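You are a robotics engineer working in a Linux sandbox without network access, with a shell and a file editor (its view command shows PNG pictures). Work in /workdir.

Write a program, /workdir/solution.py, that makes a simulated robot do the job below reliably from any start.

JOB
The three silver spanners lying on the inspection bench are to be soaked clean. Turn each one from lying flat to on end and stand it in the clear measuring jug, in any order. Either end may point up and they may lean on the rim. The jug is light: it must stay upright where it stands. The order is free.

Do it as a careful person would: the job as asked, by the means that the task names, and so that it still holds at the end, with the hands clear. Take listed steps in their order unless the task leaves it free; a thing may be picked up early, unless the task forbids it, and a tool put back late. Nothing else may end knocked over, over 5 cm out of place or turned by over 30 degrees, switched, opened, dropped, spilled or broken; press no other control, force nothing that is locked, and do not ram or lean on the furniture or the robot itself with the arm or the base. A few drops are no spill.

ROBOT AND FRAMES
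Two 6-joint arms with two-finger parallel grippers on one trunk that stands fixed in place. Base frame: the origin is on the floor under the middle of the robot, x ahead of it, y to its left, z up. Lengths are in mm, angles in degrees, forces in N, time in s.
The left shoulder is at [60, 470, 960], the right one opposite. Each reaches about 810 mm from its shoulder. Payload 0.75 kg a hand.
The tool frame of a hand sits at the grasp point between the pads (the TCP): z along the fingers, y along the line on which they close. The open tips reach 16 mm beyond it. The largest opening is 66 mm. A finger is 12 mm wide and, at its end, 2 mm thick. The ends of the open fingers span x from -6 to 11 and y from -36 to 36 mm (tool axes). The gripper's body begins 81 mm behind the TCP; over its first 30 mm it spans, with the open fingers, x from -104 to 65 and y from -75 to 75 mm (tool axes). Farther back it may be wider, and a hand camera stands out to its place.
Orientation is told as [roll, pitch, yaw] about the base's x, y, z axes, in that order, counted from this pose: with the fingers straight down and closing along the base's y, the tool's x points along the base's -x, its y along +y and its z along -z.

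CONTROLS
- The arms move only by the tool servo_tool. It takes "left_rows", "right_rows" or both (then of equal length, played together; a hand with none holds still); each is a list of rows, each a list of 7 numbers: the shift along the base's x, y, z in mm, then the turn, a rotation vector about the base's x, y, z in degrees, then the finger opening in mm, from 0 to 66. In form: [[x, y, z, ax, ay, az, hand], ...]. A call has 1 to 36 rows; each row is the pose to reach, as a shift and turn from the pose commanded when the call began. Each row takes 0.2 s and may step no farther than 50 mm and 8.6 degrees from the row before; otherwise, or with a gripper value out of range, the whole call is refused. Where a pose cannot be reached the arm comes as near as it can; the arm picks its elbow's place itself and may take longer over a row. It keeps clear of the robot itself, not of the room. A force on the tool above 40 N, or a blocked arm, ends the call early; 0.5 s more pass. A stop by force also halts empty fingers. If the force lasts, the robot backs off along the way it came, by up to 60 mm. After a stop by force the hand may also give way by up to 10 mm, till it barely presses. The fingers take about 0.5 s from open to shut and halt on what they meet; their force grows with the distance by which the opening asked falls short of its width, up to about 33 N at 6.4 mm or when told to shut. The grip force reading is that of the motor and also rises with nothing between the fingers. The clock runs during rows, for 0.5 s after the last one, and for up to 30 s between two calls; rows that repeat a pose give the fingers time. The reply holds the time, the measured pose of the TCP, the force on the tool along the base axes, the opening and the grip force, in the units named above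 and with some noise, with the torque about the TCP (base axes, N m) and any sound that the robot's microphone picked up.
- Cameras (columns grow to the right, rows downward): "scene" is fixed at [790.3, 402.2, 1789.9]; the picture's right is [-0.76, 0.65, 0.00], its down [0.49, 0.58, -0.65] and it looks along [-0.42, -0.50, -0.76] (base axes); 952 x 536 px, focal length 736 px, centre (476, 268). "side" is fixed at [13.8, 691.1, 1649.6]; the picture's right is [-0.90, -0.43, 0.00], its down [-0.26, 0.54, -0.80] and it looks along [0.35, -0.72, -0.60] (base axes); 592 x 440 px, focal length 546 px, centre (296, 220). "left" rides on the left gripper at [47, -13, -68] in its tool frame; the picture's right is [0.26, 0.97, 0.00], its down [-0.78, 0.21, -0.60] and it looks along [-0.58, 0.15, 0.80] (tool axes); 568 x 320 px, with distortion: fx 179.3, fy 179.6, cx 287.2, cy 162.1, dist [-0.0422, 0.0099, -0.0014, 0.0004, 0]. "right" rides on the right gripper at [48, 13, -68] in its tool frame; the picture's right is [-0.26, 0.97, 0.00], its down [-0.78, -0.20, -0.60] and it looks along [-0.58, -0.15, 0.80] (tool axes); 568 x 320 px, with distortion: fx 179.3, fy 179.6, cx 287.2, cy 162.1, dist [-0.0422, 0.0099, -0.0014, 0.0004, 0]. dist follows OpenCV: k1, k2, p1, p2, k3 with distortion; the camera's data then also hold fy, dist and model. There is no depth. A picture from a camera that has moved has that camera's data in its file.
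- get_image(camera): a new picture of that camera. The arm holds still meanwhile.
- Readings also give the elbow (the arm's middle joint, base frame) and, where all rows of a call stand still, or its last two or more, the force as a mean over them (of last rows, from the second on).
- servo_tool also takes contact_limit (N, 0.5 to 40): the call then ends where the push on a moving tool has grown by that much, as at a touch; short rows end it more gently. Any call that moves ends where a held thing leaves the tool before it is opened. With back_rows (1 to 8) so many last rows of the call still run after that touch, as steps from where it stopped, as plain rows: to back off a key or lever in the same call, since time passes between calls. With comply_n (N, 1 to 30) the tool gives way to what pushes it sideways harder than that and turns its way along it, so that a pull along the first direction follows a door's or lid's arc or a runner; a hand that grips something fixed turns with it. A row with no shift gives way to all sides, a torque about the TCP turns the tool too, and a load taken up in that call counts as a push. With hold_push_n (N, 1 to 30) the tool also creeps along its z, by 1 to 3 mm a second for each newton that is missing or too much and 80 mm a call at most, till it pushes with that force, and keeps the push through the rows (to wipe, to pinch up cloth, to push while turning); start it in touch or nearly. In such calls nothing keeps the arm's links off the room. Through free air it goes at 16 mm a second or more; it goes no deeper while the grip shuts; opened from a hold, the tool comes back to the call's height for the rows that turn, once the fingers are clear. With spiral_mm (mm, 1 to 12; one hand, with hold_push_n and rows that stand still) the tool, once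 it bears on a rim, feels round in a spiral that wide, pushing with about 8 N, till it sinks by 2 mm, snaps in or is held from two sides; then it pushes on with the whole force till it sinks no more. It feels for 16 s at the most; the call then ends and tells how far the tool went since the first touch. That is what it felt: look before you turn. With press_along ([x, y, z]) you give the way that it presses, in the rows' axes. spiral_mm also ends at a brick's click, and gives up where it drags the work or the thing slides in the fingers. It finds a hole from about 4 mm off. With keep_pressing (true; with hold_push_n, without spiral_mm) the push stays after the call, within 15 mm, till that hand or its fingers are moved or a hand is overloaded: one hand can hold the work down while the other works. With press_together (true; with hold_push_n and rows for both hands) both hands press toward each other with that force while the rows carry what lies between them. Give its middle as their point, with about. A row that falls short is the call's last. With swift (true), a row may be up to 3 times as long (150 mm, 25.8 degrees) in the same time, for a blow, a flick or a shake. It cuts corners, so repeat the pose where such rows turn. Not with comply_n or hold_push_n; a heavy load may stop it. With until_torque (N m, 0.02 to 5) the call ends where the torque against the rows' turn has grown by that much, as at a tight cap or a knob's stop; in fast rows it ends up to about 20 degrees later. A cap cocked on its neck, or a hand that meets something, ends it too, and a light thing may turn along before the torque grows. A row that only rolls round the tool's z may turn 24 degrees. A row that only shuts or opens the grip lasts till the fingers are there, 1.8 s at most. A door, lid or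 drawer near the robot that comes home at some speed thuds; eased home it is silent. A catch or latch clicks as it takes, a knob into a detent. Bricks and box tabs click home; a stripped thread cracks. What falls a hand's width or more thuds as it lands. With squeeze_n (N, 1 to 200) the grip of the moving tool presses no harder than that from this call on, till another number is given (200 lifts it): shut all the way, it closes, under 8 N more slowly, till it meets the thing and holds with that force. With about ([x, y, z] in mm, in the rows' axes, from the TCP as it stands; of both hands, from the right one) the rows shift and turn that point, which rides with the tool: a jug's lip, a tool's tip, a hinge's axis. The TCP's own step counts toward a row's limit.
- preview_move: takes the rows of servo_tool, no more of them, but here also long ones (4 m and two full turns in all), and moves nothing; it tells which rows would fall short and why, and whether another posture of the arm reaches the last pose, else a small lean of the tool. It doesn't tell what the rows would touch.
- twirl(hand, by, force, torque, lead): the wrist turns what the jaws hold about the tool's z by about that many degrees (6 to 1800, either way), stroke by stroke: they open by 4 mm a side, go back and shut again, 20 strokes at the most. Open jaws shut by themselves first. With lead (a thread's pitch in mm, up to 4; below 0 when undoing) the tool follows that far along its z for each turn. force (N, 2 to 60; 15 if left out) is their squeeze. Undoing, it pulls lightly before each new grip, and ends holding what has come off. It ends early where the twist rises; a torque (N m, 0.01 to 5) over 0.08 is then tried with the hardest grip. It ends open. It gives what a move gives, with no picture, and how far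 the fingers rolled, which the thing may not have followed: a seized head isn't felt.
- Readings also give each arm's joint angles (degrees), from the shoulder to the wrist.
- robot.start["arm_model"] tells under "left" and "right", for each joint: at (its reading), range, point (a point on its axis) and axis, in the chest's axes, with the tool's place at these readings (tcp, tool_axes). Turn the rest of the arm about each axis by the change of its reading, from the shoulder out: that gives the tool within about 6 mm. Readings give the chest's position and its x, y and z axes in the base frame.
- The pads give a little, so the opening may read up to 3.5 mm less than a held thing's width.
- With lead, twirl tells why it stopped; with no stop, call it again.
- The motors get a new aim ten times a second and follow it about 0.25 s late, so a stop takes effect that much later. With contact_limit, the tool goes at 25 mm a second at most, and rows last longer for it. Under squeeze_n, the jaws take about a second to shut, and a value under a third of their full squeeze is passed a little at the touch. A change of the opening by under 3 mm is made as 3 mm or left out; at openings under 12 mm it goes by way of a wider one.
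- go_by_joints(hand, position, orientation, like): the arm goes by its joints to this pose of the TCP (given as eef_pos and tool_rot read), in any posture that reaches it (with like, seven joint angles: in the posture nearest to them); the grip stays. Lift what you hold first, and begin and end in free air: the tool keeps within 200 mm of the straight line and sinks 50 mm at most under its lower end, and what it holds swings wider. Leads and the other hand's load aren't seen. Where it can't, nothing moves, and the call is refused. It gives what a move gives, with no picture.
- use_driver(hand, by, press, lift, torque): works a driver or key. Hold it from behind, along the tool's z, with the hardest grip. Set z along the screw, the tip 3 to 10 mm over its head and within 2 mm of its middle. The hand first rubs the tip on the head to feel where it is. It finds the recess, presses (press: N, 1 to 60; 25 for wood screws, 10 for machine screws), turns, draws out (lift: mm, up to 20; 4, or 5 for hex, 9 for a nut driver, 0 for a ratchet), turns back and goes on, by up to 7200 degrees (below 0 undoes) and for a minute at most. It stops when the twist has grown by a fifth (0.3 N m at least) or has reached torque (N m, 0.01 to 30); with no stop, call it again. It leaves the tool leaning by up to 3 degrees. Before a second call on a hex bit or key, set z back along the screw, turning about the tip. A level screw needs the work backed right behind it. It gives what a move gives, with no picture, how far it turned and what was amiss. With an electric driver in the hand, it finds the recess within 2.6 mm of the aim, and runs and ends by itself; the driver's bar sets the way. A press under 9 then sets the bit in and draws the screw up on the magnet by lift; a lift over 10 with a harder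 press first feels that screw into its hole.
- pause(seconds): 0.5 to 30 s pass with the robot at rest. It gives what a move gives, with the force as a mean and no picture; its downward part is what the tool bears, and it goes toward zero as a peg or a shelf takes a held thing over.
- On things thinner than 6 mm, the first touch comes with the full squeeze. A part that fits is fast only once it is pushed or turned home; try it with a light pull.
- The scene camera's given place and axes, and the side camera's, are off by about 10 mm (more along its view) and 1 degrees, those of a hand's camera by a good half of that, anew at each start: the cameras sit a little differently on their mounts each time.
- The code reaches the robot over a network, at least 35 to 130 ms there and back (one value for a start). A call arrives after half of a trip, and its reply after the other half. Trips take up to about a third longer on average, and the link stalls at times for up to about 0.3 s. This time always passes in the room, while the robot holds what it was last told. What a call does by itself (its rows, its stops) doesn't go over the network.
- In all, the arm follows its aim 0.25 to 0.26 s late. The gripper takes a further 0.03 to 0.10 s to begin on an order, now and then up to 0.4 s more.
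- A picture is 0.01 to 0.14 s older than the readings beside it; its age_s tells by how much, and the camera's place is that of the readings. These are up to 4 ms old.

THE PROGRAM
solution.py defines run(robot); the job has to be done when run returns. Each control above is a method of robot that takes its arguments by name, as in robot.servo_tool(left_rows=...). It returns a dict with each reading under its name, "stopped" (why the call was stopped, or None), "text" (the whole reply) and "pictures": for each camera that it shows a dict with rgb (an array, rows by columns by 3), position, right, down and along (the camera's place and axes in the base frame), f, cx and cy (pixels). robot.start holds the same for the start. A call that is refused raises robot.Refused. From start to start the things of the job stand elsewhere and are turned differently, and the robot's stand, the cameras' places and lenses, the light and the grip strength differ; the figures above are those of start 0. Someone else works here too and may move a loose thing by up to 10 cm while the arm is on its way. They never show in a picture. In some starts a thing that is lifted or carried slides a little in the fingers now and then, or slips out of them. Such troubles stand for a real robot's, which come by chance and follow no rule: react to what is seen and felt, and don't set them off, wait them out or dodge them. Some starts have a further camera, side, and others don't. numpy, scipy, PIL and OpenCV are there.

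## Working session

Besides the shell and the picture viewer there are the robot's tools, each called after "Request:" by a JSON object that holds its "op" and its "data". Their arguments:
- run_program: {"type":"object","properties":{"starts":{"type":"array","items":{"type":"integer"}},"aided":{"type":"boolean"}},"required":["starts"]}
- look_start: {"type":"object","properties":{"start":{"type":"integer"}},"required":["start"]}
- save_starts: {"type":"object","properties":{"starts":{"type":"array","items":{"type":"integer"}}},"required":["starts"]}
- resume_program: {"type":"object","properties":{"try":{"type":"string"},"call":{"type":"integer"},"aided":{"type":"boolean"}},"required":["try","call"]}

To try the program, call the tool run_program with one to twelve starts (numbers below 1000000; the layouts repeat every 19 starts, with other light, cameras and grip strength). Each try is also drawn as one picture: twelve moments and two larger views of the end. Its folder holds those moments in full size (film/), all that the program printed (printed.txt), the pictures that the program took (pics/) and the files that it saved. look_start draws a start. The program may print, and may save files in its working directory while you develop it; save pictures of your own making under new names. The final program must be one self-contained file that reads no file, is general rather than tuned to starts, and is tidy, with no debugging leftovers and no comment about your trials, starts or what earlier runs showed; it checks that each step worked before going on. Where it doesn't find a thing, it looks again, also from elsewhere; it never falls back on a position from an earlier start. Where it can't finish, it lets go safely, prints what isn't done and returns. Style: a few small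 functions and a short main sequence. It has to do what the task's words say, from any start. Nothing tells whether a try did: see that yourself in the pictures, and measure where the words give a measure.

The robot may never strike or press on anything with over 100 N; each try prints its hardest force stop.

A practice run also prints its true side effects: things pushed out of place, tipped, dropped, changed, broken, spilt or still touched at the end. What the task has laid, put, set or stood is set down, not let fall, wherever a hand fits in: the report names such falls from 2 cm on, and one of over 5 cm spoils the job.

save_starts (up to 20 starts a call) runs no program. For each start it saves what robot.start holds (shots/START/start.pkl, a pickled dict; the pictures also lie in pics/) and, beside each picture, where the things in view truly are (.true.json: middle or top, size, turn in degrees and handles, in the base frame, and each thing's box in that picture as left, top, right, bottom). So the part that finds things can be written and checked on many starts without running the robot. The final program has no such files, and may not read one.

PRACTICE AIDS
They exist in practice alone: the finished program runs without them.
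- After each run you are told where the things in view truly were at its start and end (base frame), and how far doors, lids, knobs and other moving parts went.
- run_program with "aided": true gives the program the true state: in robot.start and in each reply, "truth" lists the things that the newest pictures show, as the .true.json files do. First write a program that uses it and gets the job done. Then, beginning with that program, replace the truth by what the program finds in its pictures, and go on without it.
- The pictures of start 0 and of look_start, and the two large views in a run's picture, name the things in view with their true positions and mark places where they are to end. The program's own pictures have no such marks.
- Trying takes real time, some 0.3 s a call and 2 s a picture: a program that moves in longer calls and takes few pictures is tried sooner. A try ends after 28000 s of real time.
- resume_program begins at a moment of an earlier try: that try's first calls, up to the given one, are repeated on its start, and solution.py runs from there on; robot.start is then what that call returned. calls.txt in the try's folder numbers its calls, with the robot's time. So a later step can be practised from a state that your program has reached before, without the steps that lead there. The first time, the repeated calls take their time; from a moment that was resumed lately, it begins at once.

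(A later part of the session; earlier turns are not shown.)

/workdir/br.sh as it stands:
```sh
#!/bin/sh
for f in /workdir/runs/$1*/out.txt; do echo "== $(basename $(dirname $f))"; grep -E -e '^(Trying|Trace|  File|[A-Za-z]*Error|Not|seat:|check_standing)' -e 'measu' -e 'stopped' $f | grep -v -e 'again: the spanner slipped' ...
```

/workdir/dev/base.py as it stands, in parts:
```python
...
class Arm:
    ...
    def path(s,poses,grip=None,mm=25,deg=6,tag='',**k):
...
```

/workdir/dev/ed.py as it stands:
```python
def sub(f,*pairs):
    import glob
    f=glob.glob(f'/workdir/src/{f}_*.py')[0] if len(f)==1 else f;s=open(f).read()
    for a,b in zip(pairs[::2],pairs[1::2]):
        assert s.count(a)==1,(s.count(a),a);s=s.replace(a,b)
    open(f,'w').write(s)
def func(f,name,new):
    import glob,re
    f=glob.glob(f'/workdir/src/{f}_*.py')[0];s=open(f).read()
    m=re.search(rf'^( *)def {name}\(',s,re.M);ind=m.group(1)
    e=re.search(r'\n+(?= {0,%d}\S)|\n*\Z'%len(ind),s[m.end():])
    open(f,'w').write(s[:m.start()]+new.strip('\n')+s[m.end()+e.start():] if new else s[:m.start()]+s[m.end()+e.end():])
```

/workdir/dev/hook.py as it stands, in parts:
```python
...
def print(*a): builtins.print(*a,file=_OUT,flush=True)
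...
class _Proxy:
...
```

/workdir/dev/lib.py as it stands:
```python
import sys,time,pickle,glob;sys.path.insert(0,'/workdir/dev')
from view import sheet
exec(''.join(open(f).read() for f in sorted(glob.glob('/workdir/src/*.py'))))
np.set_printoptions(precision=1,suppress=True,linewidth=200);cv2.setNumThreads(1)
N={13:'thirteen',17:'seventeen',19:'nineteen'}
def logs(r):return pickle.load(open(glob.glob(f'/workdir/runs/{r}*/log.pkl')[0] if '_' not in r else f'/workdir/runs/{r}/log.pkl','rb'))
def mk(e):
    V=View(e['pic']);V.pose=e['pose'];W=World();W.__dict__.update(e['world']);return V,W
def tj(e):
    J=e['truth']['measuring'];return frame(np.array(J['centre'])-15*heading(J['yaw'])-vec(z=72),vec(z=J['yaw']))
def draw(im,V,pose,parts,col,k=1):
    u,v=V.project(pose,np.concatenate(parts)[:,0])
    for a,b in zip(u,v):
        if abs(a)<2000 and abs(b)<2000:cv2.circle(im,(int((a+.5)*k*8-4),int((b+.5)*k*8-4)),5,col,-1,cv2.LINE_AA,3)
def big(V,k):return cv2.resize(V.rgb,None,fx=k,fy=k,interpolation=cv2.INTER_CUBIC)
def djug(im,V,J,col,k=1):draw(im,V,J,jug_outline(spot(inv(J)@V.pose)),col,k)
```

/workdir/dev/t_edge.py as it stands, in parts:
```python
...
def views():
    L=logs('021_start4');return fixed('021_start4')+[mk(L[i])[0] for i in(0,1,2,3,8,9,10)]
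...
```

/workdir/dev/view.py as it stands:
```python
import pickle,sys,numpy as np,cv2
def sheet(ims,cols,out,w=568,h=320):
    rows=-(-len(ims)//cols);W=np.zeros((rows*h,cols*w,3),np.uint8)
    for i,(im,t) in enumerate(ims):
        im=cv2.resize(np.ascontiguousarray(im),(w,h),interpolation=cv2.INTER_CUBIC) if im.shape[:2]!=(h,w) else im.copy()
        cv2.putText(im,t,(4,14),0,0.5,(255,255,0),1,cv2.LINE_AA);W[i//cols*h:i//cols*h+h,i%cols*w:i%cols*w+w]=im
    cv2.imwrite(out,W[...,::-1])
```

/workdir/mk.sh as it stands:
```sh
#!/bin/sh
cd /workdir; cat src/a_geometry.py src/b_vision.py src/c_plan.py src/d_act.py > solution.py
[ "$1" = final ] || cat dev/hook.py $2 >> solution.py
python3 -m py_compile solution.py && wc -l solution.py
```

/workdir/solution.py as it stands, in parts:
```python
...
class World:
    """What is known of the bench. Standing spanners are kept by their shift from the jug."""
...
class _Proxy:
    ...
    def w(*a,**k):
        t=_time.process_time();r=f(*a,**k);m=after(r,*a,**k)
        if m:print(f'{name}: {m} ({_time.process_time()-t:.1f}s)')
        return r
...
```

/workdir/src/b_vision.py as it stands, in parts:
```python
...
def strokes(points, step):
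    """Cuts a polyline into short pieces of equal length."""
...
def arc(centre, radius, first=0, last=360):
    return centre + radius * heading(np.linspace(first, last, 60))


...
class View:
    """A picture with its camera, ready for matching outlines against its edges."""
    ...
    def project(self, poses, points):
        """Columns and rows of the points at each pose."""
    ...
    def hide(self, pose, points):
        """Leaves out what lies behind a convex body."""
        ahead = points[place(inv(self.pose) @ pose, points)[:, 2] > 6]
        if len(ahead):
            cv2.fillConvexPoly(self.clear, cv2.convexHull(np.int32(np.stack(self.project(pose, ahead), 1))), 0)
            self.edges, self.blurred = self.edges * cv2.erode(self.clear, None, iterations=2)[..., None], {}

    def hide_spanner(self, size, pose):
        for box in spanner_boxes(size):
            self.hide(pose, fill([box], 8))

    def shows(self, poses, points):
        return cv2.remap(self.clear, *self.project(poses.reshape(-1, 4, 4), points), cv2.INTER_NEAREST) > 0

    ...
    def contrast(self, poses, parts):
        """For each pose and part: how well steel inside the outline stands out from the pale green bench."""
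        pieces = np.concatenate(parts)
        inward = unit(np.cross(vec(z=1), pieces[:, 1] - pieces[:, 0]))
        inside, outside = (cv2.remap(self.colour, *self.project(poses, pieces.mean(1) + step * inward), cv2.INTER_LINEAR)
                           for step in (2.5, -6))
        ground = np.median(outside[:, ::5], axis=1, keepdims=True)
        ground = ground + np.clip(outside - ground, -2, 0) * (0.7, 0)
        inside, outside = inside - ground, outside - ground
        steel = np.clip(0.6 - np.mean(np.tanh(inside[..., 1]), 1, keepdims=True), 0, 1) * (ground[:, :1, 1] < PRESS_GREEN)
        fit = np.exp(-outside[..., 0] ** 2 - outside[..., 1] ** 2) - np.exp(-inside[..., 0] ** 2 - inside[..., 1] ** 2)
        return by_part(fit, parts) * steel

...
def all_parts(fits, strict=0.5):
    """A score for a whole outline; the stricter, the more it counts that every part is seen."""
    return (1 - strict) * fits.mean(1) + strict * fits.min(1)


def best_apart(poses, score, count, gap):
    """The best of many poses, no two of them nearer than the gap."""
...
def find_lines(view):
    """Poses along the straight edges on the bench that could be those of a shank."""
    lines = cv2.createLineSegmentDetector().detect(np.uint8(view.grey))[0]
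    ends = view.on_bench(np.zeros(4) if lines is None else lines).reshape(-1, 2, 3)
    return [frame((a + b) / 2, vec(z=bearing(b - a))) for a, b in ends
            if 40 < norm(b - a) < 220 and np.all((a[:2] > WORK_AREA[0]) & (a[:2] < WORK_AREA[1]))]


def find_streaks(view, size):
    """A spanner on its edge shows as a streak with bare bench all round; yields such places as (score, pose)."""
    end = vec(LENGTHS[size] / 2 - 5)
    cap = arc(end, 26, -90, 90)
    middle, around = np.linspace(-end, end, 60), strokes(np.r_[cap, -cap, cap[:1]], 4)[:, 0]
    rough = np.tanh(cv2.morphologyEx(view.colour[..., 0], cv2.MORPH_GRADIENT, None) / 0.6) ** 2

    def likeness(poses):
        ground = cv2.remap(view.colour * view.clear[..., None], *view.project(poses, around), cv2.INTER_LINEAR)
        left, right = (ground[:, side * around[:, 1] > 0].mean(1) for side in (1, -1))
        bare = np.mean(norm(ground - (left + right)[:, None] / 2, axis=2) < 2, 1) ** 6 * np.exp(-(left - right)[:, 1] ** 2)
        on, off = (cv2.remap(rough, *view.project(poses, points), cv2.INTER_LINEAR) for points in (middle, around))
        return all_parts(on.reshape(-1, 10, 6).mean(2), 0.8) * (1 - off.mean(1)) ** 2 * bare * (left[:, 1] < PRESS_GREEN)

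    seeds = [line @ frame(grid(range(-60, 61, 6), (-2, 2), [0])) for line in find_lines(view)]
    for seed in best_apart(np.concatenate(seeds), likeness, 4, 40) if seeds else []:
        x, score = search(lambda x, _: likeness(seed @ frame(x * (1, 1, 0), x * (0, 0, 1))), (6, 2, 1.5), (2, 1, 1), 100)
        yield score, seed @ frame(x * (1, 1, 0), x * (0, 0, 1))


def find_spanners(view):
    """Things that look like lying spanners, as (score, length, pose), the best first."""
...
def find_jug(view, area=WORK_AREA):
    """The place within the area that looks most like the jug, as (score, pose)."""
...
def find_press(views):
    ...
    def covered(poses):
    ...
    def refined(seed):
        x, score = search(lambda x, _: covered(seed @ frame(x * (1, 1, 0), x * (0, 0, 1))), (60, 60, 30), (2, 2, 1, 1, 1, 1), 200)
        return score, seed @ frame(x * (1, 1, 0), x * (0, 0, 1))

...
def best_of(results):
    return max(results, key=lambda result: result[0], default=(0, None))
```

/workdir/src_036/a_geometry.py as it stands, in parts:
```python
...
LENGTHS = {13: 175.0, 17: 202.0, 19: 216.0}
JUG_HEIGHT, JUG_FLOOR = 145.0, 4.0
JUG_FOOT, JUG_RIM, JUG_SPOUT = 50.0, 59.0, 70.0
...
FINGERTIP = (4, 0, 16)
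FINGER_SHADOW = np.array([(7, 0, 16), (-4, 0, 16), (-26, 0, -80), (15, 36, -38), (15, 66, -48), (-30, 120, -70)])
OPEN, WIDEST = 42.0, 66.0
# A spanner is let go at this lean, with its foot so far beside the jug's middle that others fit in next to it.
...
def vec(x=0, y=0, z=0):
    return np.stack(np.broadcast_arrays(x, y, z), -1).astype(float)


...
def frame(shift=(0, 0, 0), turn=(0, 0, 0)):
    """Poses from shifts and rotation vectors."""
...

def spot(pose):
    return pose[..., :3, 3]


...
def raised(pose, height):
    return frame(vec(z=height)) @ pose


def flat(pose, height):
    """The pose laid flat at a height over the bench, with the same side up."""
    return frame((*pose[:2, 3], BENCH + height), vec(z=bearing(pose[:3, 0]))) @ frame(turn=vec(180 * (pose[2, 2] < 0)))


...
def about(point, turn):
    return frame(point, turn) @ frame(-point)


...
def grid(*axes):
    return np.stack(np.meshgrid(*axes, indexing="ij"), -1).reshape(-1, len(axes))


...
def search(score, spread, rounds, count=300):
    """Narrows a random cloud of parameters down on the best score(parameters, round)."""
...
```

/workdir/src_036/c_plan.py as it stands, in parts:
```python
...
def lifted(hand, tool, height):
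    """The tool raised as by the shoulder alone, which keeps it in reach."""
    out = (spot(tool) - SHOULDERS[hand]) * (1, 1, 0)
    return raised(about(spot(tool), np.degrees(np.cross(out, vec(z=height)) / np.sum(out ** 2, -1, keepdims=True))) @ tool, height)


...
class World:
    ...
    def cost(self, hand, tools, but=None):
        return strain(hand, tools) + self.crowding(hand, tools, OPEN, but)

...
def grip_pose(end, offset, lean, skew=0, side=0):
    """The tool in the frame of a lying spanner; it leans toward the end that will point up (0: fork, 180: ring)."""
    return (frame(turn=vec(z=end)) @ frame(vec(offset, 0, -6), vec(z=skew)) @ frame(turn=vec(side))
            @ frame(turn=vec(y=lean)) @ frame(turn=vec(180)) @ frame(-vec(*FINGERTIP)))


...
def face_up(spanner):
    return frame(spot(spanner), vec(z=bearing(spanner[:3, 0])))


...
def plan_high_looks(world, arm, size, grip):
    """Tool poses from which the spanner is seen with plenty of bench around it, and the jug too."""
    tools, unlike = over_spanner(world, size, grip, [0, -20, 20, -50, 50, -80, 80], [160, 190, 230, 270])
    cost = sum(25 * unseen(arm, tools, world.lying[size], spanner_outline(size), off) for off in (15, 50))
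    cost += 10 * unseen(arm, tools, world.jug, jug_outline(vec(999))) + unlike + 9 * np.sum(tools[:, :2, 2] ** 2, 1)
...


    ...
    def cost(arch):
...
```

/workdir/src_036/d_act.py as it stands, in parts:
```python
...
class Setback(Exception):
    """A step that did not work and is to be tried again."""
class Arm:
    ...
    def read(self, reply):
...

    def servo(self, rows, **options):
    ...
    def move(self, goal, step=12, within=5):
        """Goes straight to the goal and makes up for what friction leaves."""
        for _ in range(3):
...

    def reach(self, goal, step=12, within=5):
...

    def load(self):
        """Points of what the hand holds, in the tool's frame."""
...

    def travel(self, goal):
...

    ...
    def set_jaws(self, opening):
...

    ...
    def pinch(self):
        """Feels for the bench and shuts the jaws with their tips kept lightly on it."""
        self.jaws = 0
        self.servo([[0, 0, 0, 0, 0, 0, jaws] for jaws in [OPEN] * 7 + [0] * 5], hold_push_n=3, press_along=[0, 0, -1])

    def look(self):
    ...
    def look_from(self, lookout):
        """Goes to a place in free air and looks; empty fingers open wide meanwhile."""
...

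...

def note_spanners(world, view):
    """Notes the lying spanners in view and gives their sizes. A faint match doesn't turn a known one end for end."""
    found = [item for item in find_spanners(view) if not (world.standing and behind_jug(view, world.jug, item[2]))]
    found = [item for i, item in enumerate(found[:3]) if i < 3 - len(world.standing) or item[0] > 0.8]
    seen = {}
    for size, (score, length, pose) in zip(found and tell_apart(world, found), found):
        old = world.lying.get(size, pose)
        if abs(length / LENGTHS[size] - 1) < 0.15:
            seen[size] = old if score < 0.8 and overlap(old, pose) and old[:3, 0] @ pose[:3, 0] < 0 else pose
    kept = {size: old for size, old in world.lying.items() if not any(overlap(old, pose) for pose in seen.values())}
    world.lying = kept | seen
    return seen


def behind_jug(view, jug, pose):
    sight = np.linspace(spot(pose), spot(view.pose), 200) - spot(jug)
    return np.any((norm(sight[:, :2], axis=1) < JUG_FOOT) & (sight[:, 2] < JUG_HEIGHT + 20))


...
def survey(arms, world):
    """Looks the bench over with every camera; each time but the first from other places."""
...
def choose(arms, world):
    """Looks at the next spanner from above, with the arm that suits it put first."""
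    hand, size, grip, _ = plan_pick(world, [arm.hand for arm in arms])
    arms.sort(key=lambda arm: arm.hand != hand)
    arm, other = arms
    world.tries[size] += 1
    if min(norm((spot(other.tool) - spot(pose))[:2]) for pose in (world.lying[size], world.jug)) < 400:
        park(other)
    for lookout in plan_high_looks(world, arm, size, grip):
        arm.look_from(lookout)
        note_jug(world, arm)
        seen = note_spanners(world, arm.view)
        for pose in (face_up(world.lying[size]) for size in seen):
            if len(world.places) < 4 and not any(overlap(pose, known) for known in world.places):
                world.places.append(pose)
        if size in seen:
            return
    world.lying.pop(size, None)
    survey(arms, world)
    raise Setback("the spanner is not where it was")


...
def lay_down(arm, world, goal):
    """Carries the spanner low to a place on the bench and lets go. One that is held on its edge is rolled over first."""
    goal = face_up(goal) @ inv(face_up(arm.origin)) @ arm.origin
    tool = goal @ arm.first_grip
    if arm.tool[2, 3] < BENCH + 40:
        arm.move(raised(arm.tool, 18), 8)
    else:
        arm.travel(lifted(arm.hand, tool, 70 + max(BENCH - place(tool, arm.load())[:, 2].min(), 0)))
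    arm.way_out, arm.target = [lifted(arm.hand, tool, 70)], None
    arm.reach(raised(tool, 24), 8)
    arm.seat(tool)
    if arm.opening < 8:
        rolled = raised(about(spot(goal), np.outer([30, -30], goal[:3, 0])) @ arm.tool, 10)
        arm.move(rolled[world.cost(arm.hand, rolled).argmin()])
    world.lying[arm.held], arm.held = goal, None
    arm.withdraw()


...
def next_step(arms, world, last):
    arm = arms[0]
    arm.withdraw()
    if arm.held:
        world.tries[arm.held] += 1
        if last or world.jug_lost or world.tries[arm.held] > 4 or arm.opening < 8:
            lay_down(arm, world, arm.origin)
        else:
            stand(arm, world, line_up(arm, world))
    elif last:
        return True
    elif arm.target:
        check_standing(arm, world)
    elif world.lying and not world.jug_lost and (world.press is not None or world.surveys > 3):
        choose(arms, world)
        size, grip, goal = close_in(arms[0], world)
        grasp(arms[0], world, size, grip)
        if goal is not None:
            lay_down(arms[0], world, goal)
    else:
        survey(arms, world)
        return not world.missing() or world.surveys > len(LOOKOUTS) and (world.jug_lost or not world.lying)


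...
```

```bash
cd /workdir/dev; export OMP_NUM_THREADS=1 OPENBLAS_NUM_THREADS=1
cat > /tmp/e.py <<'EOF'
import sys;sys.path.insert(0,'/workdir/dev')
from ed import *
func('b','find_streaks','''
def find_streak(view, size, former):
    """A spanner on its edge shows as a streak with bare bench all round, like that at its former place; gives (score, pose)."""
    end, nearby = vec(LENGTHS[size] / 2 - 5), grid(range(-100, 101, 20), range(-40, 41, 10), [0])
    cap, nearby = arc(end, 26, -90, 90), nearby[view.shows(former, nearby)[0]]
    middle, around = np.linspace(-end, end, 60), strokes(np.r_[cap, -cap, cap[:1]], 4)[:, 0]
    rough = np.tanh(cv2.morphologyEx(view.colour[..., 0], cv2.MORPH_GRADIENT, None) / 0.6) ** 2
    seeds = [line @ frame(grid(range(-60, 61, 6), (-2, 2), [0])) for line in find_lines(view) if norm(spot(line - former)) < 250]
    if not seeds or not len(nearby):
        return 0, None
    bench = np.median(view.sample(view.colour, former[None], nearby)[0], 0)

    def likeness(poses):
        ground = view.sample(view.colour, poses, around) - bench
        bare = np.mean((abs(ground) < (2, 1.5)).all(2) & view.shows(poses, around), 1)
        on, off = (view.sample(rough, poses, points) for points in (middle, around))
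        return all_parts(on.reshape(-1, 10, 6).mean(2), 0.8) * (1 - off.mean(1)) ** 2 * bare ** 6

    seed = next(best_apart(np.concatenate(seeds), likeness, 1, 0), former)
    x, score = search(lambda x, _: likeness(seed @ on_plane(x)), (6, 2, 1.5), (2, 1, 1), 100)
    return score, seed @ on_plane(x)
''')
sub('b','''    def shows(self, poses, points):''','''    def sample(self, picture, poses, points):
        return cv2.remap(picture, *self.project(poses, points), cv2.INTER_LINEAR)

    def shows(self, poses, points):''',
'''        inside, outside = (cv2.remap(self.colour, *self.project(poses, pieces.mean(1) + step * inward), cv2.INTER_LINEAR)
                           for step in (2.5, -6))''','''        inside, outside = (self.sample(self.colour, poses, pieces.mean(1) + step * inward) for step in (2.5, -6))''',
'covered(seed @ frame(x * (1, 1, 0), x * (0, 0, 1)))','covered(seed @ on_plane(x))','return score, seed @ frame(x * (1, 1, 0), x * (0, 0, 1))','return score, seed @ on_plane(x)')
sub('a','''def spot(pose):''','''def on_plane(x_y_yaw):
    return frame(x_y_yaw * (1, 1, 0), x_y_yaw * (0, 0, 1))


def spot(pose):''')
EOF
python3 /tmp/e.py
cat > t_onedge.py <<'EOF'
from lib import *
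import json
jobs=[]
for r,s,I in (('036_start346',19,range(23,45)),('021_start4',19,range(0,28))):
    L=logs(r);jobs+=[(r,s,i,L[i],L[0]) for i in I if not L[i]['held']]
    if '346' in r:jobs+=[(r,s,f,L[-1],L[0]) for f in glob.glob(f'../runs/{r}/pics/20*_s*.png')]
def tp(t):return frame(t['centre'],vec(z=t['yaw']))
def one(k):
    r,s,i,e,e0=jobs[k]
    if isinstance(i,str):V=View(dict(json.load(open(i[:-3]+'json')),rgb=cv2.imread(i)[...,::-1]));i=i[-9:-4]
    else:
        V=View(e['pic']);V.pose=e['pose']
        for side in (1,-1):V.hide(e['tool'],(FINGER_SHADOW+vec(y=e['open']/2))*(1,side,1))
    T=tp(e['truth'][N[s]]);vis=V.shows(T,vec(np.linspace(-130,130,9))).all()
    sc,P=find_streak(V,s,tp(e0['truth'][N[s]]))
    if P is None or sc<0.15:return f"{i}:MISS " if vis else ''
    d={n:norm(spot(P)-e['truth'][N[n]]['centre']) for n in N};n=min(d,key=d.get)
    return f"{i}{'v' if vis else ''}:{sc:.2f}@{n}/{d[n]:.0f} "
from multiprocessing import Pool
print(''.join(Pool(2).map(one,range(len(jobs)))))
EOF
python3 t_onedge.py
```

```text
23v:0.59@19/96 24v:0.60@19/13 27:0.70@13/136 30:0.58@13/138 31:0.19@13/88 33:0.20@13/97 37:0.18@13/90 41:0.24@13/92 42v:0.28@19/42 43v:0.37@19/19 scenev:0.85@19/15 scenev:0.85@19/15 _side:0.80@19/22 0:0.44@19/30 2:0.65@17/15 8:0.79@13/197 9:0.73@17/2 10:0.70@17/25 11:0.37@17/14 24:0.25@17/89 25v:0.65@17/191 26:0.80@17/138 
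```

```bash
cd /workdir/dev; export OMP_NUM_THREADS=1 OPENBLAS_NUM_THREADS=1
cat > /tmp/t.py <<'EOF'
import sys;sys.path.insert(0,'/workdir/dev')
from lib import *
ims=[]
def tp(t):return frame(t['centre'],vec(z=t['yaw']))
for r,I in (('036_start346',(23,27,42)),('021_start4',(8,25,26))):
  L=logs(r)
  for i in I:
    e=L[i];V=View(e['pic']);V.pose=e['pose'];im=big(V,1).copy()
    for side in (1,-1):V.hide(e['tool'],(FINGER_SHADOW+vec(y=e['open']/2))*(1,side,1))
    F=tp(L[0]['truth']['nineteen']);sc,P=find_streak(V,19,F)
    cap=arc(vec(103),26,-90,90);draw(im,V,P,[strokes(np.r_[cap,-cap,cap[:1]],8)],(255,0,0));draw(im,V,F,[strokes(np.r_[cap,-cap,cap[:1]],8)],(0,0,255))
    ims.append((im,f'{i} {sc:.2f}'))
sheet(ims,3,'/tmp/s.png',568,320)
EOF
python3 /tmp/t.py
```

```text
(no output)
```

View /tmp/s.png

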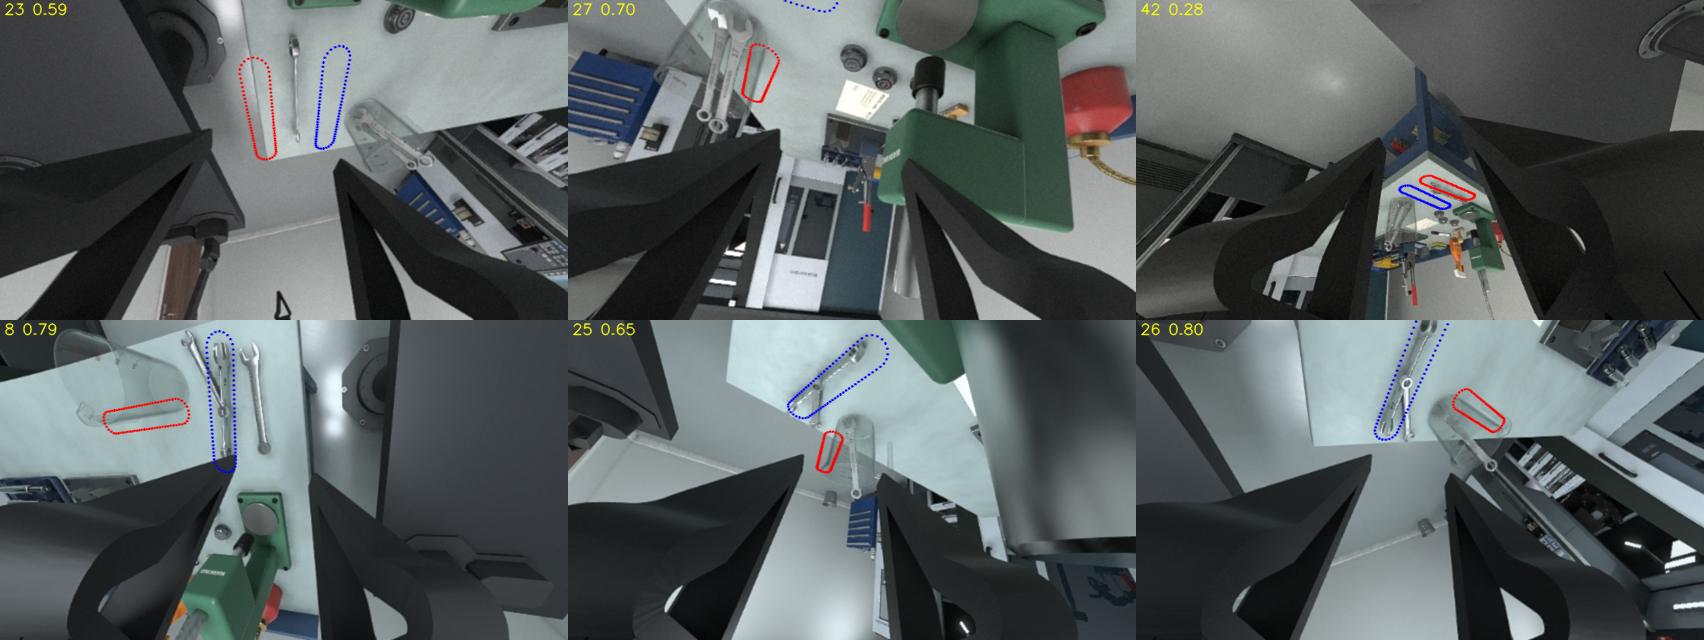

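```bash
cd /workdir/dev; export OMP_NUM_THREADS=1 OPENBLAS_NUM_THREADS=1
cat > /tmp/e.py <<'EOF'
import sys;sys.path.insert(0,'/workdir/dev')
from ed import *
sub('b','''        return all_parts(on.reshape(-1, 10, 6).mean(2), 0.8) * (1 - off.mean(1)) ** 2 * bare ** 6''',
'''        unlike_sides = np.mean(ground[..., 1] * np.sign(around[:, 1]), 1) / 0.5
        return all_parts(on.reshape(-1, 10, 6).mean(2), 0.8) * (1 - off.mean(1)) ** 2 * bare ** 6 / (1 + unlike_sides ** 2)''')
sub('/workdir/dev/t_onedge.py','''    T=tp(''','''    V.hide(e['world']['jug'],np.concatenate([arc((0,0,z),JUG_SPOUT,0,360) for z in (0,JUG_HEIGHT)]))
    T=tp(''')
EOF
python3 /tmp/e.py; python3 t_onedge.py
cat > t_streakfp.py <<'EOF'
from lib import *
import json
jobs=[]
for f in sorted(glob.glob('../runs/03[3-6]*/log.pkl')):
    r=f.split('/')[2];L=logs(r)
    jobs+=[(r,i,e,L[0]) for i,e in enumerate(L) if e['who'].startswith('choose')]
    jobs+=[(r,g,L[-1],L[0]) for c in ('scene','side') for g in sorted(glob.glob(f'../runs/{r}/pics/*_{c}.png'))[-1:]]
def tp(t):return frame(t['centre'],vec(z=t['yaw']))
def one(k):
    r,i,e,e0=jobs[k];s=19
    if isinstance(i,str):V=View(dict(json.load(open(i[:-3]+'json')),rgb=cv2.imread(i)[...,::-1]));i=i[-9:-4]
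    else:
        V=View(e['pic']);V.pose=e['pose']
        for side in (1,-1):V.hide(e['tool'],(FINGER_SHADOW+vec(y=e['open']/2))*(1,side,1))
    V.hide(e['world']['jug'],np.concatenate([arc((0,0,z),JUG_SPOUT,0,360) for z in (0,JUG_HEIGHT)]))
    ly=[n for n in N if e['truth'][N[n]]['centre'][2]<885]
    out=[]
    for s in (13,19):
        sc,P=find_streak(V,s,tp(e0['truth'][N[s]]))
        if P is None:continue
        d=min([abs(spot(inv(P)@frame(e['truth'][N[n]]['centre'])))[:2]@(0.3,1) for n in ly]+[999])
        out.append((sc,d,len(ly),f'{r[-3:]}/{i}/{s}'))
    return out
from multiprocessing import Pool
R=sum(Pool(2).map(one,range(len(jobs))),[])
print(len(R),'false',[(round(a,2),int(d),n) for a,d,_,n in sorted(R)[::-1] if d>35][:14])
print('true single',np.percentile([a for a,d,l,n in R if d<=35 and l==1 and n[-2:]=='19'],[5,25,50,75]).round(2).tolist())
EOF
python3 t_streakfp.py | sed 's/np.float[0-9]*//g'
```

```text
23v:0.66@19/19 24v:0.57@19/13 39:0.30@19/124 42v:0.28@19/41 43v:0.36@19/19 scenev:0.84@19/15 scenev:0.84@19/15 _side:0.80@19/22 0:0.44@19/30 2:0.65@17/15 8:0.65@17/7 9:0.72@17/2 10:0.70@17/25 11:0.36@17/13 25v:0.58@19/28 26:0.26@13/117 
535 false [((0.83), 36, '330/16/13'), ((0.71), 38, '311/5/13'), ((0.68), 36, '330/16/19'), ((0.64), 37, '328/2/19'), ((0.62), 999, '333/_side/13'), ((0.62), 35, '333/21/19'), ((0.59), 37, '311/5/19'), ((0.58), 999, '329/_side/13'), ((0.58), 40, '327/18/13'), ((0.57), 999, '343/scene/13'), ((0.56), 999, '343/scene/19'), ((0.55), 40, '327/18/19'), ((0.48), 35, '342/21/19'), ((0.47), 999, '329/_side/19')]
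true single [0.21, 0.37, 0.49, 0.57]
```

```bash
cd /workdir; export OMP_NUM_THREADS=1 OPENBLAS_NUM_THREADS=1
cat > /tmp/e.py <<'EOF'
import sys;sys.path.insert(0,'/workdir/dev')
from ed import *
sub('d','''        self.jaws = 0
        self.servo([[0, 0, 0, 0, 0, 0, jaws] for jaws in [OPEN] * 7 + [0] * 5], hold_push_n=3, press_along=[0, 0, -1])
''','''        rows, self.jaws = [[0, 0, 0, 0, 0, 0, jaws] for jaws in [self.jaws] * 7 + [0] * 5], 0
        self.servo(rows, hold_push_n=3, press_along=[0, 0, -1])

    def roll_over(self, spanner):
        """Leans a spanner that is pinched on its edge so far that it will lie down flat."""
        rolled = raised(about(spot(self.tool @ frame(FINGERTIP)), np.outer([35, -35], spanner[:3, 0])) @ self.tool, 8)
        self.move(rolled[self.world.cost(self.hand, rolled).argmin()])
''',
'''    if arm.opening < 8:
        rolled = raised(about(spot(goal), np.outer([30, -30], goal[:3, 0])) @ arm.tool, 10)
        arm.move(rolled[world.cost(arm.hand, rolled).argmin()])
''','''    if arm.opening < EDGEWISE:
        arm.roll_over(goal)
''','or arm.opening < 8:','or arm.opening < EDGEWISE:',
'''    found = [item for item in find_spanners(view) if not (world.standing and behind_jug(view, world.jug, item[2]))]
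''','''    found = [item for item in find_spanners(view) if credible(world, view, item[0], item[2])]
''',
'''def behind_jug(view, jug, pose):
    sight = np.linspace(spot(pose), spot(view.pose), 200) - spot(jug)
    return np.any((norm(sight[:, :2], axis=1) < JUG_FOOT) & (sight[:, 2] < JUG_HEIGHT + 20))
''','''def credible(world, view, score, pose):
    """Whether a match is not one of the spanners in the jug, and is clear enough for how far it lies from their places."""
    sight = np.linspace(spot(pose), spot(view.pose), 200) - spot(world.jug)
    through_jug = np.any((norm(sight[:, :2], axis=1) < JUG_FOOT) & (sight[:, 2] < JUG_HEIGHT + 20))
    away = min((norm(spot(pose - former)) for former in world.places), default=0)
    return not (world.standing and through_jug) and score > np.interp(away, (100, 160), (0.6, 0.8))


def note_streak(world, views, size):
    """Notes the spanner if one of the views shows it standing on its edge, and tells whether one does."""
    for view in views:
        view.hide(world.jug, np.r_[arc(vec(), JUG_SPOUT), arc(vec(z=JUG_HEIGHT), JUG_SPOUT)])
        for other in world.lying.keys() - {size}:
            view.hide_spanner(other, world.lying[other])
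    score, pose = best_of(find_streak(view, size, former) for view in views for former in world.places[:2])
    if score > 0.4:
        world.lying[size] = pose
    return score > 0.4
''',
'''            note_spanners(world, view)

''','''            note_spanners(world, view)
    for size in world.dropped - world.lying.keys() if world.surveys == 3 else []:
        note_streak(world, fixed, size)

''',
'''    for lookout in plan_high_looks(world, arm, size, grip):
        arm.look_from(lookout)
''','''    views = []
    for lookout in plan_high_looks(world, arm, size, grip):
        views.append(arm.look_from(lookout))
''',
'''    world.lying.pop(size, None)
    survey(arms, world)
    raise Setback("the spanner is not where it was")
''','''    if note_streak(world, views, size):
        tip_over(arm, world, size)
    else:
        world.lying.pop(size, None)
        survey(arms, world)
    raise Setback("the spanner did not lie where it was")


def tip_over(arm, world, size):
    """Lays a spanner flat that has come to stand on its edge."""
    tools = face_up(world.lying[size]) @ grip_pose(*grid([0, 180], [0, 30], range(0, 45, 11)).T)
    tool = tools[world.cost(arm.hand, tools, size).argmin()]
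    arm.travel(lifted(arm.hand, tool, 70))
    arm.way_out = [arm.tool]
    arm.set_jaws(WIDEST)
    arm.reach(raised(tool, 10), 5)
    arm.pinch()
    arm.roll_over(world.lying[size])
    arm.set_jaws(OPEN)
''')
sub('a','OPEN, WIDEST = 42.0, 66.0','EDGEWISE, OPEN, WIDEST = 8.0, 42.0, 66.0')
EOF
python3 /tmp/e.py; ./mk.sh; grep -n "behind_jug" -r src dev/hook.py
```

```text
1332 solution.py
```

Request:
{"op": "run_program", "data": {"starts": [346], "aided": true}}

```text
start 346: the program ran to its end; ended at 298 s after 165 calls; force stops 0; side effects: none; picture: runs/037_start346/film.png
truly, at the start (base frame, mm): nineteen millimetre spanner middle [490.0, 50.0, 865.0], turned -90.0 degrees; measuring jug middle [615.0, 10.0, 932.0], turned 0.0 degrees; seventeen millimetre spanner middle [430.0, 50.0, 865.0], turned -90.0 degrees; thirteen millimetre spanner middle [370.0, 50.0, 864.0], turned -90.0 degrees; press ram middle [460.0, 300.0, 1052.0], slid to -0.0 (shut 0.0, open 60.0); press lever middle [502.0, 356.0, 1180.0], turned to -0.0 degrees (shut 0.0, open 100.0)
truly, at the end (base frame, mm): nineteen millimetre spanner middle [616.0, 9.0, 964.0], turned -167.0 degrees; measuring jug middle [614.0, 16.0, 932.0], turned -1.0 degrees; seventeen millimetre spanner middle [618.0, 26.0, 951.0], turned 169.0 degrees; thirteen millimetre spanner middle [616.0, 13.0, 940.0], turned 108.0 degrees; press lever middle [502.0, 356.0, 1180.0], turned to -0.0 degrees (shut 0.0, open 100.0); press ram middle [460.0, 300.0, 1052.0], slid to -0.0 (shut 0.0, open 60.0); oil can middle [460.0, 600.0, 953.0], turned -15.0 degrees
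truly, parts that move: press ram slides from 0 (shut) to 60 (open) mm: -0 at the start, -0 to -0 on the way, -0 at the end; press lever turns from 0 (shut) to 100 (open) degrees: -0 at the start, -0 to -0 on the way, -0 at the end; jaw drawer slides from 0 (shut) to 380 (open) mm: 0 at the start, 0 to 0 on the way, 0 at the end
```

```bash
cd /workdir; ./br.sh 037; grep -n "left the tool" runs/036_start346/out.txt runs/037_start346/out.txt | cut -c1-260; sed -n 130,150p runs/036_start346/calls.txt | cut -c1-140
```

```text
== 037_start346
 #18 next_step/withdraw SLIP [thirt [366 53 864] y-90 t1 z-2];seat high -3 true 6.0; #58 stand/withdraw [measu [615 14 932] y2 t0 z0];fs 13:3;seat high -7 true 2.0;fs 13:2 17:4; #143 lower/seat [measu [614 16 932] y-1 t0 z0];seat high -12 true 1.0;fs 13:2 17:3 19:13;
runs/036_start346/out.txt:212:  #118 243s next_step/line_up l n6 d[ 0  0 60 -5 -5  0  0] p[ 399  114 1006] F[ 4 -4  3] o0.0 stopped in row 6 (left hand): the held thing left the tool; the commanded pose is now the measured one  [ninet [416  96 878] y-88 t90 z-
runs/037_start346/out.txt:35:  #18 41s next_step/withdraw l n9 d[ 1  1 71 -6 -5  0  0] p[366  94 913] F[ 3 -3  1] o0.0 stopped in row 8 (left hand): the held thing left the tool; the commanded pose is now the measured one  [thirt [366  53 864] y-90 t1 z-2]
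130 271.7 s servo_tool
131 272.9 s servo_tool
132 272.9 s get_image
133 276.3 s servo_tool
134 277.3 s servo_tool
135 278.5 s servo_tool
136 280.2 s servo_tool
137 281.6 s servo_tool
138 281.9 s get_image
139 284.3 s servo_tool
140 286.3 s servo_tool
141 293.7 s servo_tool
142 294.9 s servo_tool
143 296.1 s servo_tool
144 296.1 s get_image
145 305.3 s servo_tool
146 306.5 s servo_tool
147 306.5 s get_image
148 309.7 s servo_tool
149 310.9 s servo_tool
150 311.9 s servo_tool
```

```bash
cd /workdir; sed -n 116,121p runs/036_start346/calls.txt; cat > dev/inject.py <<'EOF'
import sys;sys.path.insert(0,'/workdir/dev')
from lib import *
L=logs(sys.argv[1]);e=L[int(sys.argv[2])];w=e['world']
print({k:(list(v) if isinstance(v,(dict,set)) else '') for k,v in w.items()},e['n'])
open('/workdir/solution.py','a').write(f'''
_init=World.__init__
def _inj(s):_init(s);s.__dict__.update(pickle.loads({pickle.dumps(w)!r}))
World.__init__=_inj
''')
EOF
./mk.sh; python3 dev/inject.py 036_start346 23
```

```text
116 239.0 s servo_tool
117 240.4 s servo_tool
118 242.7 s servo_tool
119 243.9 s servo_tool
120 251.9 s servo_tool
121 252.7 s servo_tool
1332 solution.py
{'jug': '', 'press': '', 'lying': [19], 'standing': [13, 17], 'places': '', 'snags': '', 'bumps': '', 'jug_lost': '', 'dropped': [19], 'tries': [13, 17, 19], 'surveys': '', 'regrips': '', 'knocks': ''} 123
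```

Request:
{"op": "resume_program", "data": {"try": "036_start346", "call": 118, "aided": true}}

```text
start 346: the program ran to its end; ended at 243 s after 0 calls; force stops 0; side effects: none; picture: runs/038_start346/film.png
truly, at the start (base frame, mm): nineteen millimetre spanner middle [490.0, 50.0, 865.0], turned -90.0 degrees; measuring jug middle [615.0, 10.0, 932.0], turned 0.0 degrees; seventeen millimetre spanner middle [430.0, 50.0, 865.0], turned -90.0 degrees; thirteen millimetre spanner middle [370.0, 50.0, 864.0], turned -90.0 degrees; press ram middle [460.0, 300.0, 1052.0], slid to -0.0 (shut 0.0, open 60.0); press lever middle [502.0, 356.0, 1180.0], turned to -0.0 degrees (shut 0.0, open 100.0)
truly, at the end (base frame, mm): nineteen millimetre spanner middle [416.0, 96.0, 878.0], turned -88.0 degrees; measuring jug middle [613.0, 14.0, 932.0], turned 1.0 degrees; seventeen millimetre spanner middle [619.0, 19.0, 951.0], turned 162.0 degrees; thirteen millimetre spanner middle [618.0, -8.0, 946.0], turned 169.0 degrees; press ram middle [460.0, 300.0, 1052.0], slid to -0.0 (shut 0.0, open 60.0); steel end plug middle [600.0, 220.0, 871.0], turned -90.0 degrees; steel end plug middle [610.0, 290.0, 871.0], turned -20.0 degrees; press lever middle [502.0, 356.0, 1180.0], turned to -0.0 degrees (shut 0.0, open 100.0); steel end plug middle [595.0, 365.0, 871.0], turned 50.0 degrees; route card middle [735.0, 265.0, 860.0], turned -4.0 degrees; jaw drawer middle [728.0, 93.0, 723.0], slid to 0.0 (shut 0.0, open 380.0)
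truly, parts that move: press ram slides from 0 (shut) to 60 (open) mm: -0 at the start, -0 to -0 on the way, -0 at the end; press lever turns from 0 (shut) to 100 (open) degrees: -0 at the start, -0 to -0 on the way, -0 at the end; jaw drawer slides from 0 (shut) to 380 (open) mm: 0 at the start, 0 to 0 on the way, 0 at the end
CRASH
```

```bash
cd /workdir; tail -8 runs/038_start346/out.txt | cut -c1-200
```

```text
  File "solution.py", line 704, in <genexpr>
    cost = sum(25 * unseen(arm, tools, world.lying[size], spanner_outline(size), off) for off in (15, 50))
                    ~~~~~~^^^^^^^^^^^^^^^^^^^^^^^^^^^^^^^^^^^^^^^^^^^^^^^^^^^^^^^^^^^
  File "solution.py", line 690, in unseen
    return 1 - view.shows(view.pose @ inv(tools @ arm.mount) @ pose, points).mean(1)
               ^^^^^^^^^^
AttributeError: 'NoneType' object has no attribute 'shows'
```

```bash
cd /workdir; sed -i "s/w=e\['world'\]/w=e['world'];w['jug_lost']=True;w['surveys']=0;exec(' '.join(sys.argv[3:]))/" dev/inject.py; ./mk.sh; python3 dev/inject.py 036_start346 23 >/dev/null
```

```text
1332 solution.py
```

Request:
{"op": "resume_program", "data": {"try": "036_start346", "call": 118, "aided": true}}

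```text
start 346: the program ran to its end; ended at 321 s after 39 calls; force stops 0; side effects: none; picture: runs/039_start346/film.png
truly, at the start (base frame, mm): nineteen millimetre spanner middle [490.0, 50.0, 865.0], turned -90.0 degrees; measuring jug middle [615.0, 10.0, 932.0], turned 0.0 degrees; seventeen millimetre spanner middle [430.0, 50.0, 865.0], turned -90.0 degrees; thirteen millimetre spanner middle [370.0, 50.0, 864.0], turned -90.0 degrees; press ram middle [460.0, 300.0, 1052.0], slid to -0.0 (shut 0.0, open 60.0); press lever middle [502.0, 356.0, 1180.0], turned to -0.0 degrees (shut 0.0, open 100.0)
truly, at the end (base frame, mm): nineteen millimetre spanner middle [416.0, 96.0, 878.0], turned -88.0 degrees; measuring jug middle [613.0, 14.0, 932.0], turned 1.0 degrees; seventeen millimetre spanner middle [619.0, 19.0, 951.0], turned 162.0 degrees; thirteen millimetre spanner middle [618.0, -8.0, 946.0], turned 169.0 degrees; press ram middle [460.0, 300.0, 1052.0], slid to -0.0 (shut 0.0, open 60.0); press lever middle [502.0, 356.0, 1180.0], turned to -0.0 degrees (shut 0.0, open 100.0); oil can middle [460.0, 600.0, 953.0], turned -15.0 degrees
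truly, parts that move: press ram slides from 0 (shut) to 60 (open) mm: -0 at the start, -0 to -0 on the way, -0 at the end; press lever turns from 0 (shut) to 100 (open) degrees: -0 at the start, -0 to -0 on the way, -0 at the end; jaw drawer slides from 0 (shut) to 380 (open) mm: 0 at the start, 0 to 0 on the way, 0 at the end
```

```bash
cd /workdir; ./br.sh 039; grep -E "tip_over|roll_over|note_spanners" runs/039_start346/out.txt | cut -c1-220
```

```text
== 039_start346
Not done, or not seen to be: standing the 19 mm spanner in the jug;Not done, or not seen to be: finding the jug upright;
note_spanners:  ->  (0.9s)
note_spanners:  ->  (1.0s)
note_spanners:  ->  (0.9s)
note_spanners:  ->  (1.0s)
note_spanners:  ->  (1.0s)
note_spanners:  ->  (0.9s)
note_spanners:  ->  (1.0s)
```

```bash
cd /workdir/dev; export OMP_NUM_THREADS=1 OPENBLAS_NUM_THREADS=1; head -12 ../runs/039_start346/out.txt | cut -c1-150
cat > /tmp/t.py <<'EOF'
import sys;sys.path.insert(0,'/workdir/dev')
from lib import *
import json
for f in sorted(glob.glob('/workdir/runs/039_start346/pics/*_s*.png'))[2:6]+sorted(glob.glob('/workdir/runs/037_start346/pics/*_s*.png'))[2:4]:
    V=View(dict(json.load(open(f[:-3]+'json')),rgb=cv2.imread(f)[...,::-1]));s,P=find_jug(V);print(f[-30:],s,spot(P))
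EOF
python3 /tmp/t.py
```

```text
  #1 pic left 
look: view 0 left q[450. -41.  61. -17.  49.  57.] mount 0.29 [ 84.8 -15.7 -88.6] (0.6s)
  #2 pic right 
look: view 1 right q[466.   0.  31.  -0. 109.   0.] mount 0.53 [ 44.4  12.3 -67.3] (0.5s)
note_spanners:  ->  (0.9s)
  #3 252s park/travel l n16 d[-250  281  154    9   18   48   42] p[ 151  392 1167] F[ 4 -4  7] o41.8  
  #4 253s travel/reach l n1 d[-3  4 -8  0  1  0 42] p[ 148  397 1160] F[ 2 -4  9] o41.8  
  #5 256s park/travel l n10 d[ 24 103   0   0   0  55  42] p[ 169  500 1159] F[-1 -2 -5] o41.8  
  #6 258s park/travel r n5 d[-125    0    1    0  -14    0   42] p[ 176 -471 1161] F[ 2 -2  4] o42.0  
  #7 260s park/travel r n3 d[ -5 -29  -2   0   0 -15  42] p[ 171 -500 1160] F[4 0 9] o42.0  
  #8 pic left 
look: view 2 left q[399.  17.  10.  -1. 108.   2.] mount 0.42 [ 50.9  -7.8 -60.4] (0.4s)
37_start346/pics/001_scene.png 0.3200657893599374 [591.5  11.3 858.1]
037_start346/pics/002_side.png 0.3883940496182626 [593.9  17.2 853.7]
```

```bash
cd /workdir; python3 - <<'EOF'
s=open('dev/inject.py').read()
s=s.replace("World.__init__=_inj\n","World.__init__=_inj\n_pi=_Proxy.__init__\ndef _pj(s,r):_pi(s,r);s.start=dict(r.start,pictures=dict(scene=0))\n_Proxy.__init__=_pj\n")
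open('dev/inject.py','w').write(s)
EOF
./mk.sh; python3 dev/inject.py 036_start346 23 >/dev/null
```

```text
1332 solution.py
```

Request:
{"op": "resume_program", "data": {"try": "036_start346", "call": 118, "aided": true}}

```text
start 346: the program ran to its end; ended at 448 s after 107 calls; force stops 0; side effects: none; picture: runs/040_start346/film.png
truly, at the start (base frame, mm): nineteen millimetre spanner middle [490.0, 50.0, 865.0], turned -90.0 degrees; measuring jug middle [615.0, 10.0, 932.0], turned 0.0 degrees; seventeen millimetre spanner middle [430.0, 50.0, 865.0], turned -90.0 degrees; thirteen millimetre spanner middle [370.0, 50.0, 864.0], turned -90.0 degrees; press ram middle [460.0, 300.0, 1052.0], slid to -0.0 (shut 0.0, open 60.0); press lever middle [502.0, 356.0, 1180.0], turned to -0.0 degrees (shut 0.0, open 100.0)
truly, at the end (base frame, mm): nineteen millimetre spanner middle [614.0, 25.0, 959.0], turned 172.0 degrees; measuring jug middle [612.0, 15.0, 932.0], turned 0.0 degrees; seventeen millimetre spanner middle [618.0, 18.0, 952.0], turned 160.0 degrees; thirteen millimetre spanner middle [616.0, -8.0, 946.0], turned 167.0 degrees; press lever middle [502.0, 356.0, 1180.0], turned to -0.0 degrees (shut 0.0, open 100.0); press ram middle [460.0, 300.0, 1052.0], slid to -0.0 (shut 0.0, open 60.0); oil can middle [460.0, 600.0, 953.0], turned -15.0 degrees
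truly, parts that move: press ram slides from 0 (shut) to 60 (open) mm: -0 at the start, -0 to -0 on the way, -0 at the end; press lever turns from 0 (shut) to 100 (open) degrees: -0 at the start, -0 to -0 on the way, -0 at the end; jaw drawer slides from 0 (shut) to 380 (open) mm: 0 at the start, 0 to 0 on the way, 0 at the end
```

```bash
cd /workdir; ./br.sh 040; grep -E "tip_over|roll_over|note_spanners" runs/040_start346/out.txt | cut -c1-220
```

```text
== 040_start346
!spanner did not lie where it was; #84 stand/lower [measu [612 15 932] y0 t0 z0];seat high -4 true 1.0;fs 13:1 17:25 19:6;
note_spanners:  ->  (1.1s)
note_spanners:  ->  (1.0s)
note_spanners: 0.67/226 ->  (0.9s)
note_spanners:  ->  (0.8s)
  #14 278s tip_over/travel l n35 d[  95 -213 -196   31  -54 -168   42] p[404 110 946] F[-12  12  -2] o41.8  
  #15 279s tip_over/set_jaws l n2 d[ 0  0  0  0  0  0 66] p[405 110 946] F[-12  11  -2] o65.8  
  #16 282s tip_over/reach l n13 d[ -1  -2 -60   7   1   2  66] p[405 108 885] F[-10  12   0] o65.8  
  #17 286s tip_over/pinch l n12 d[0 0 0 0 0 0 0] p[401 103 875] F[-3 -1 13] o2.4   [ninet [400  94 880] y-87 t91 z-8]
  #18 288s tip_over/roll_over l n6 d[ -9   0   5   1 -35   0   0] p[395 100 877] F[  0 -11   8] o2.3   [ninet [391  93 879] y-88 t58 z-7]
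  #19 288s tip_over/roll_over l n1 d[-4  3  3  0 -3  0  0] p[395 100 877] F[  4 -14   5] o2.3  
  #20 289s tip_over/roll_over l n1 d[-4  3  3  0 -2  0  0] p[396 103 877] F[ 0 -4  7] o2.3   [ninet [393  96 879] y-88 t58 z-6]
  #21 290s tip_over/set_jaws l n2 d[ 0  0  0  0  0  0 42] p[405 106 888] F[ 5 -2  8] o40.8   [ninet [399  98 870] y-85 t18 z-2]
note_spanners: 0.92/220 -> 19:[-4.5  5.3  1. ] y-89 (0.9s)
note_spanners: 0.91/216 -> 19:[-4.5  9.9  1. ] y-88 (0.9s)
note_spanners:  ->  (0.9s)
```

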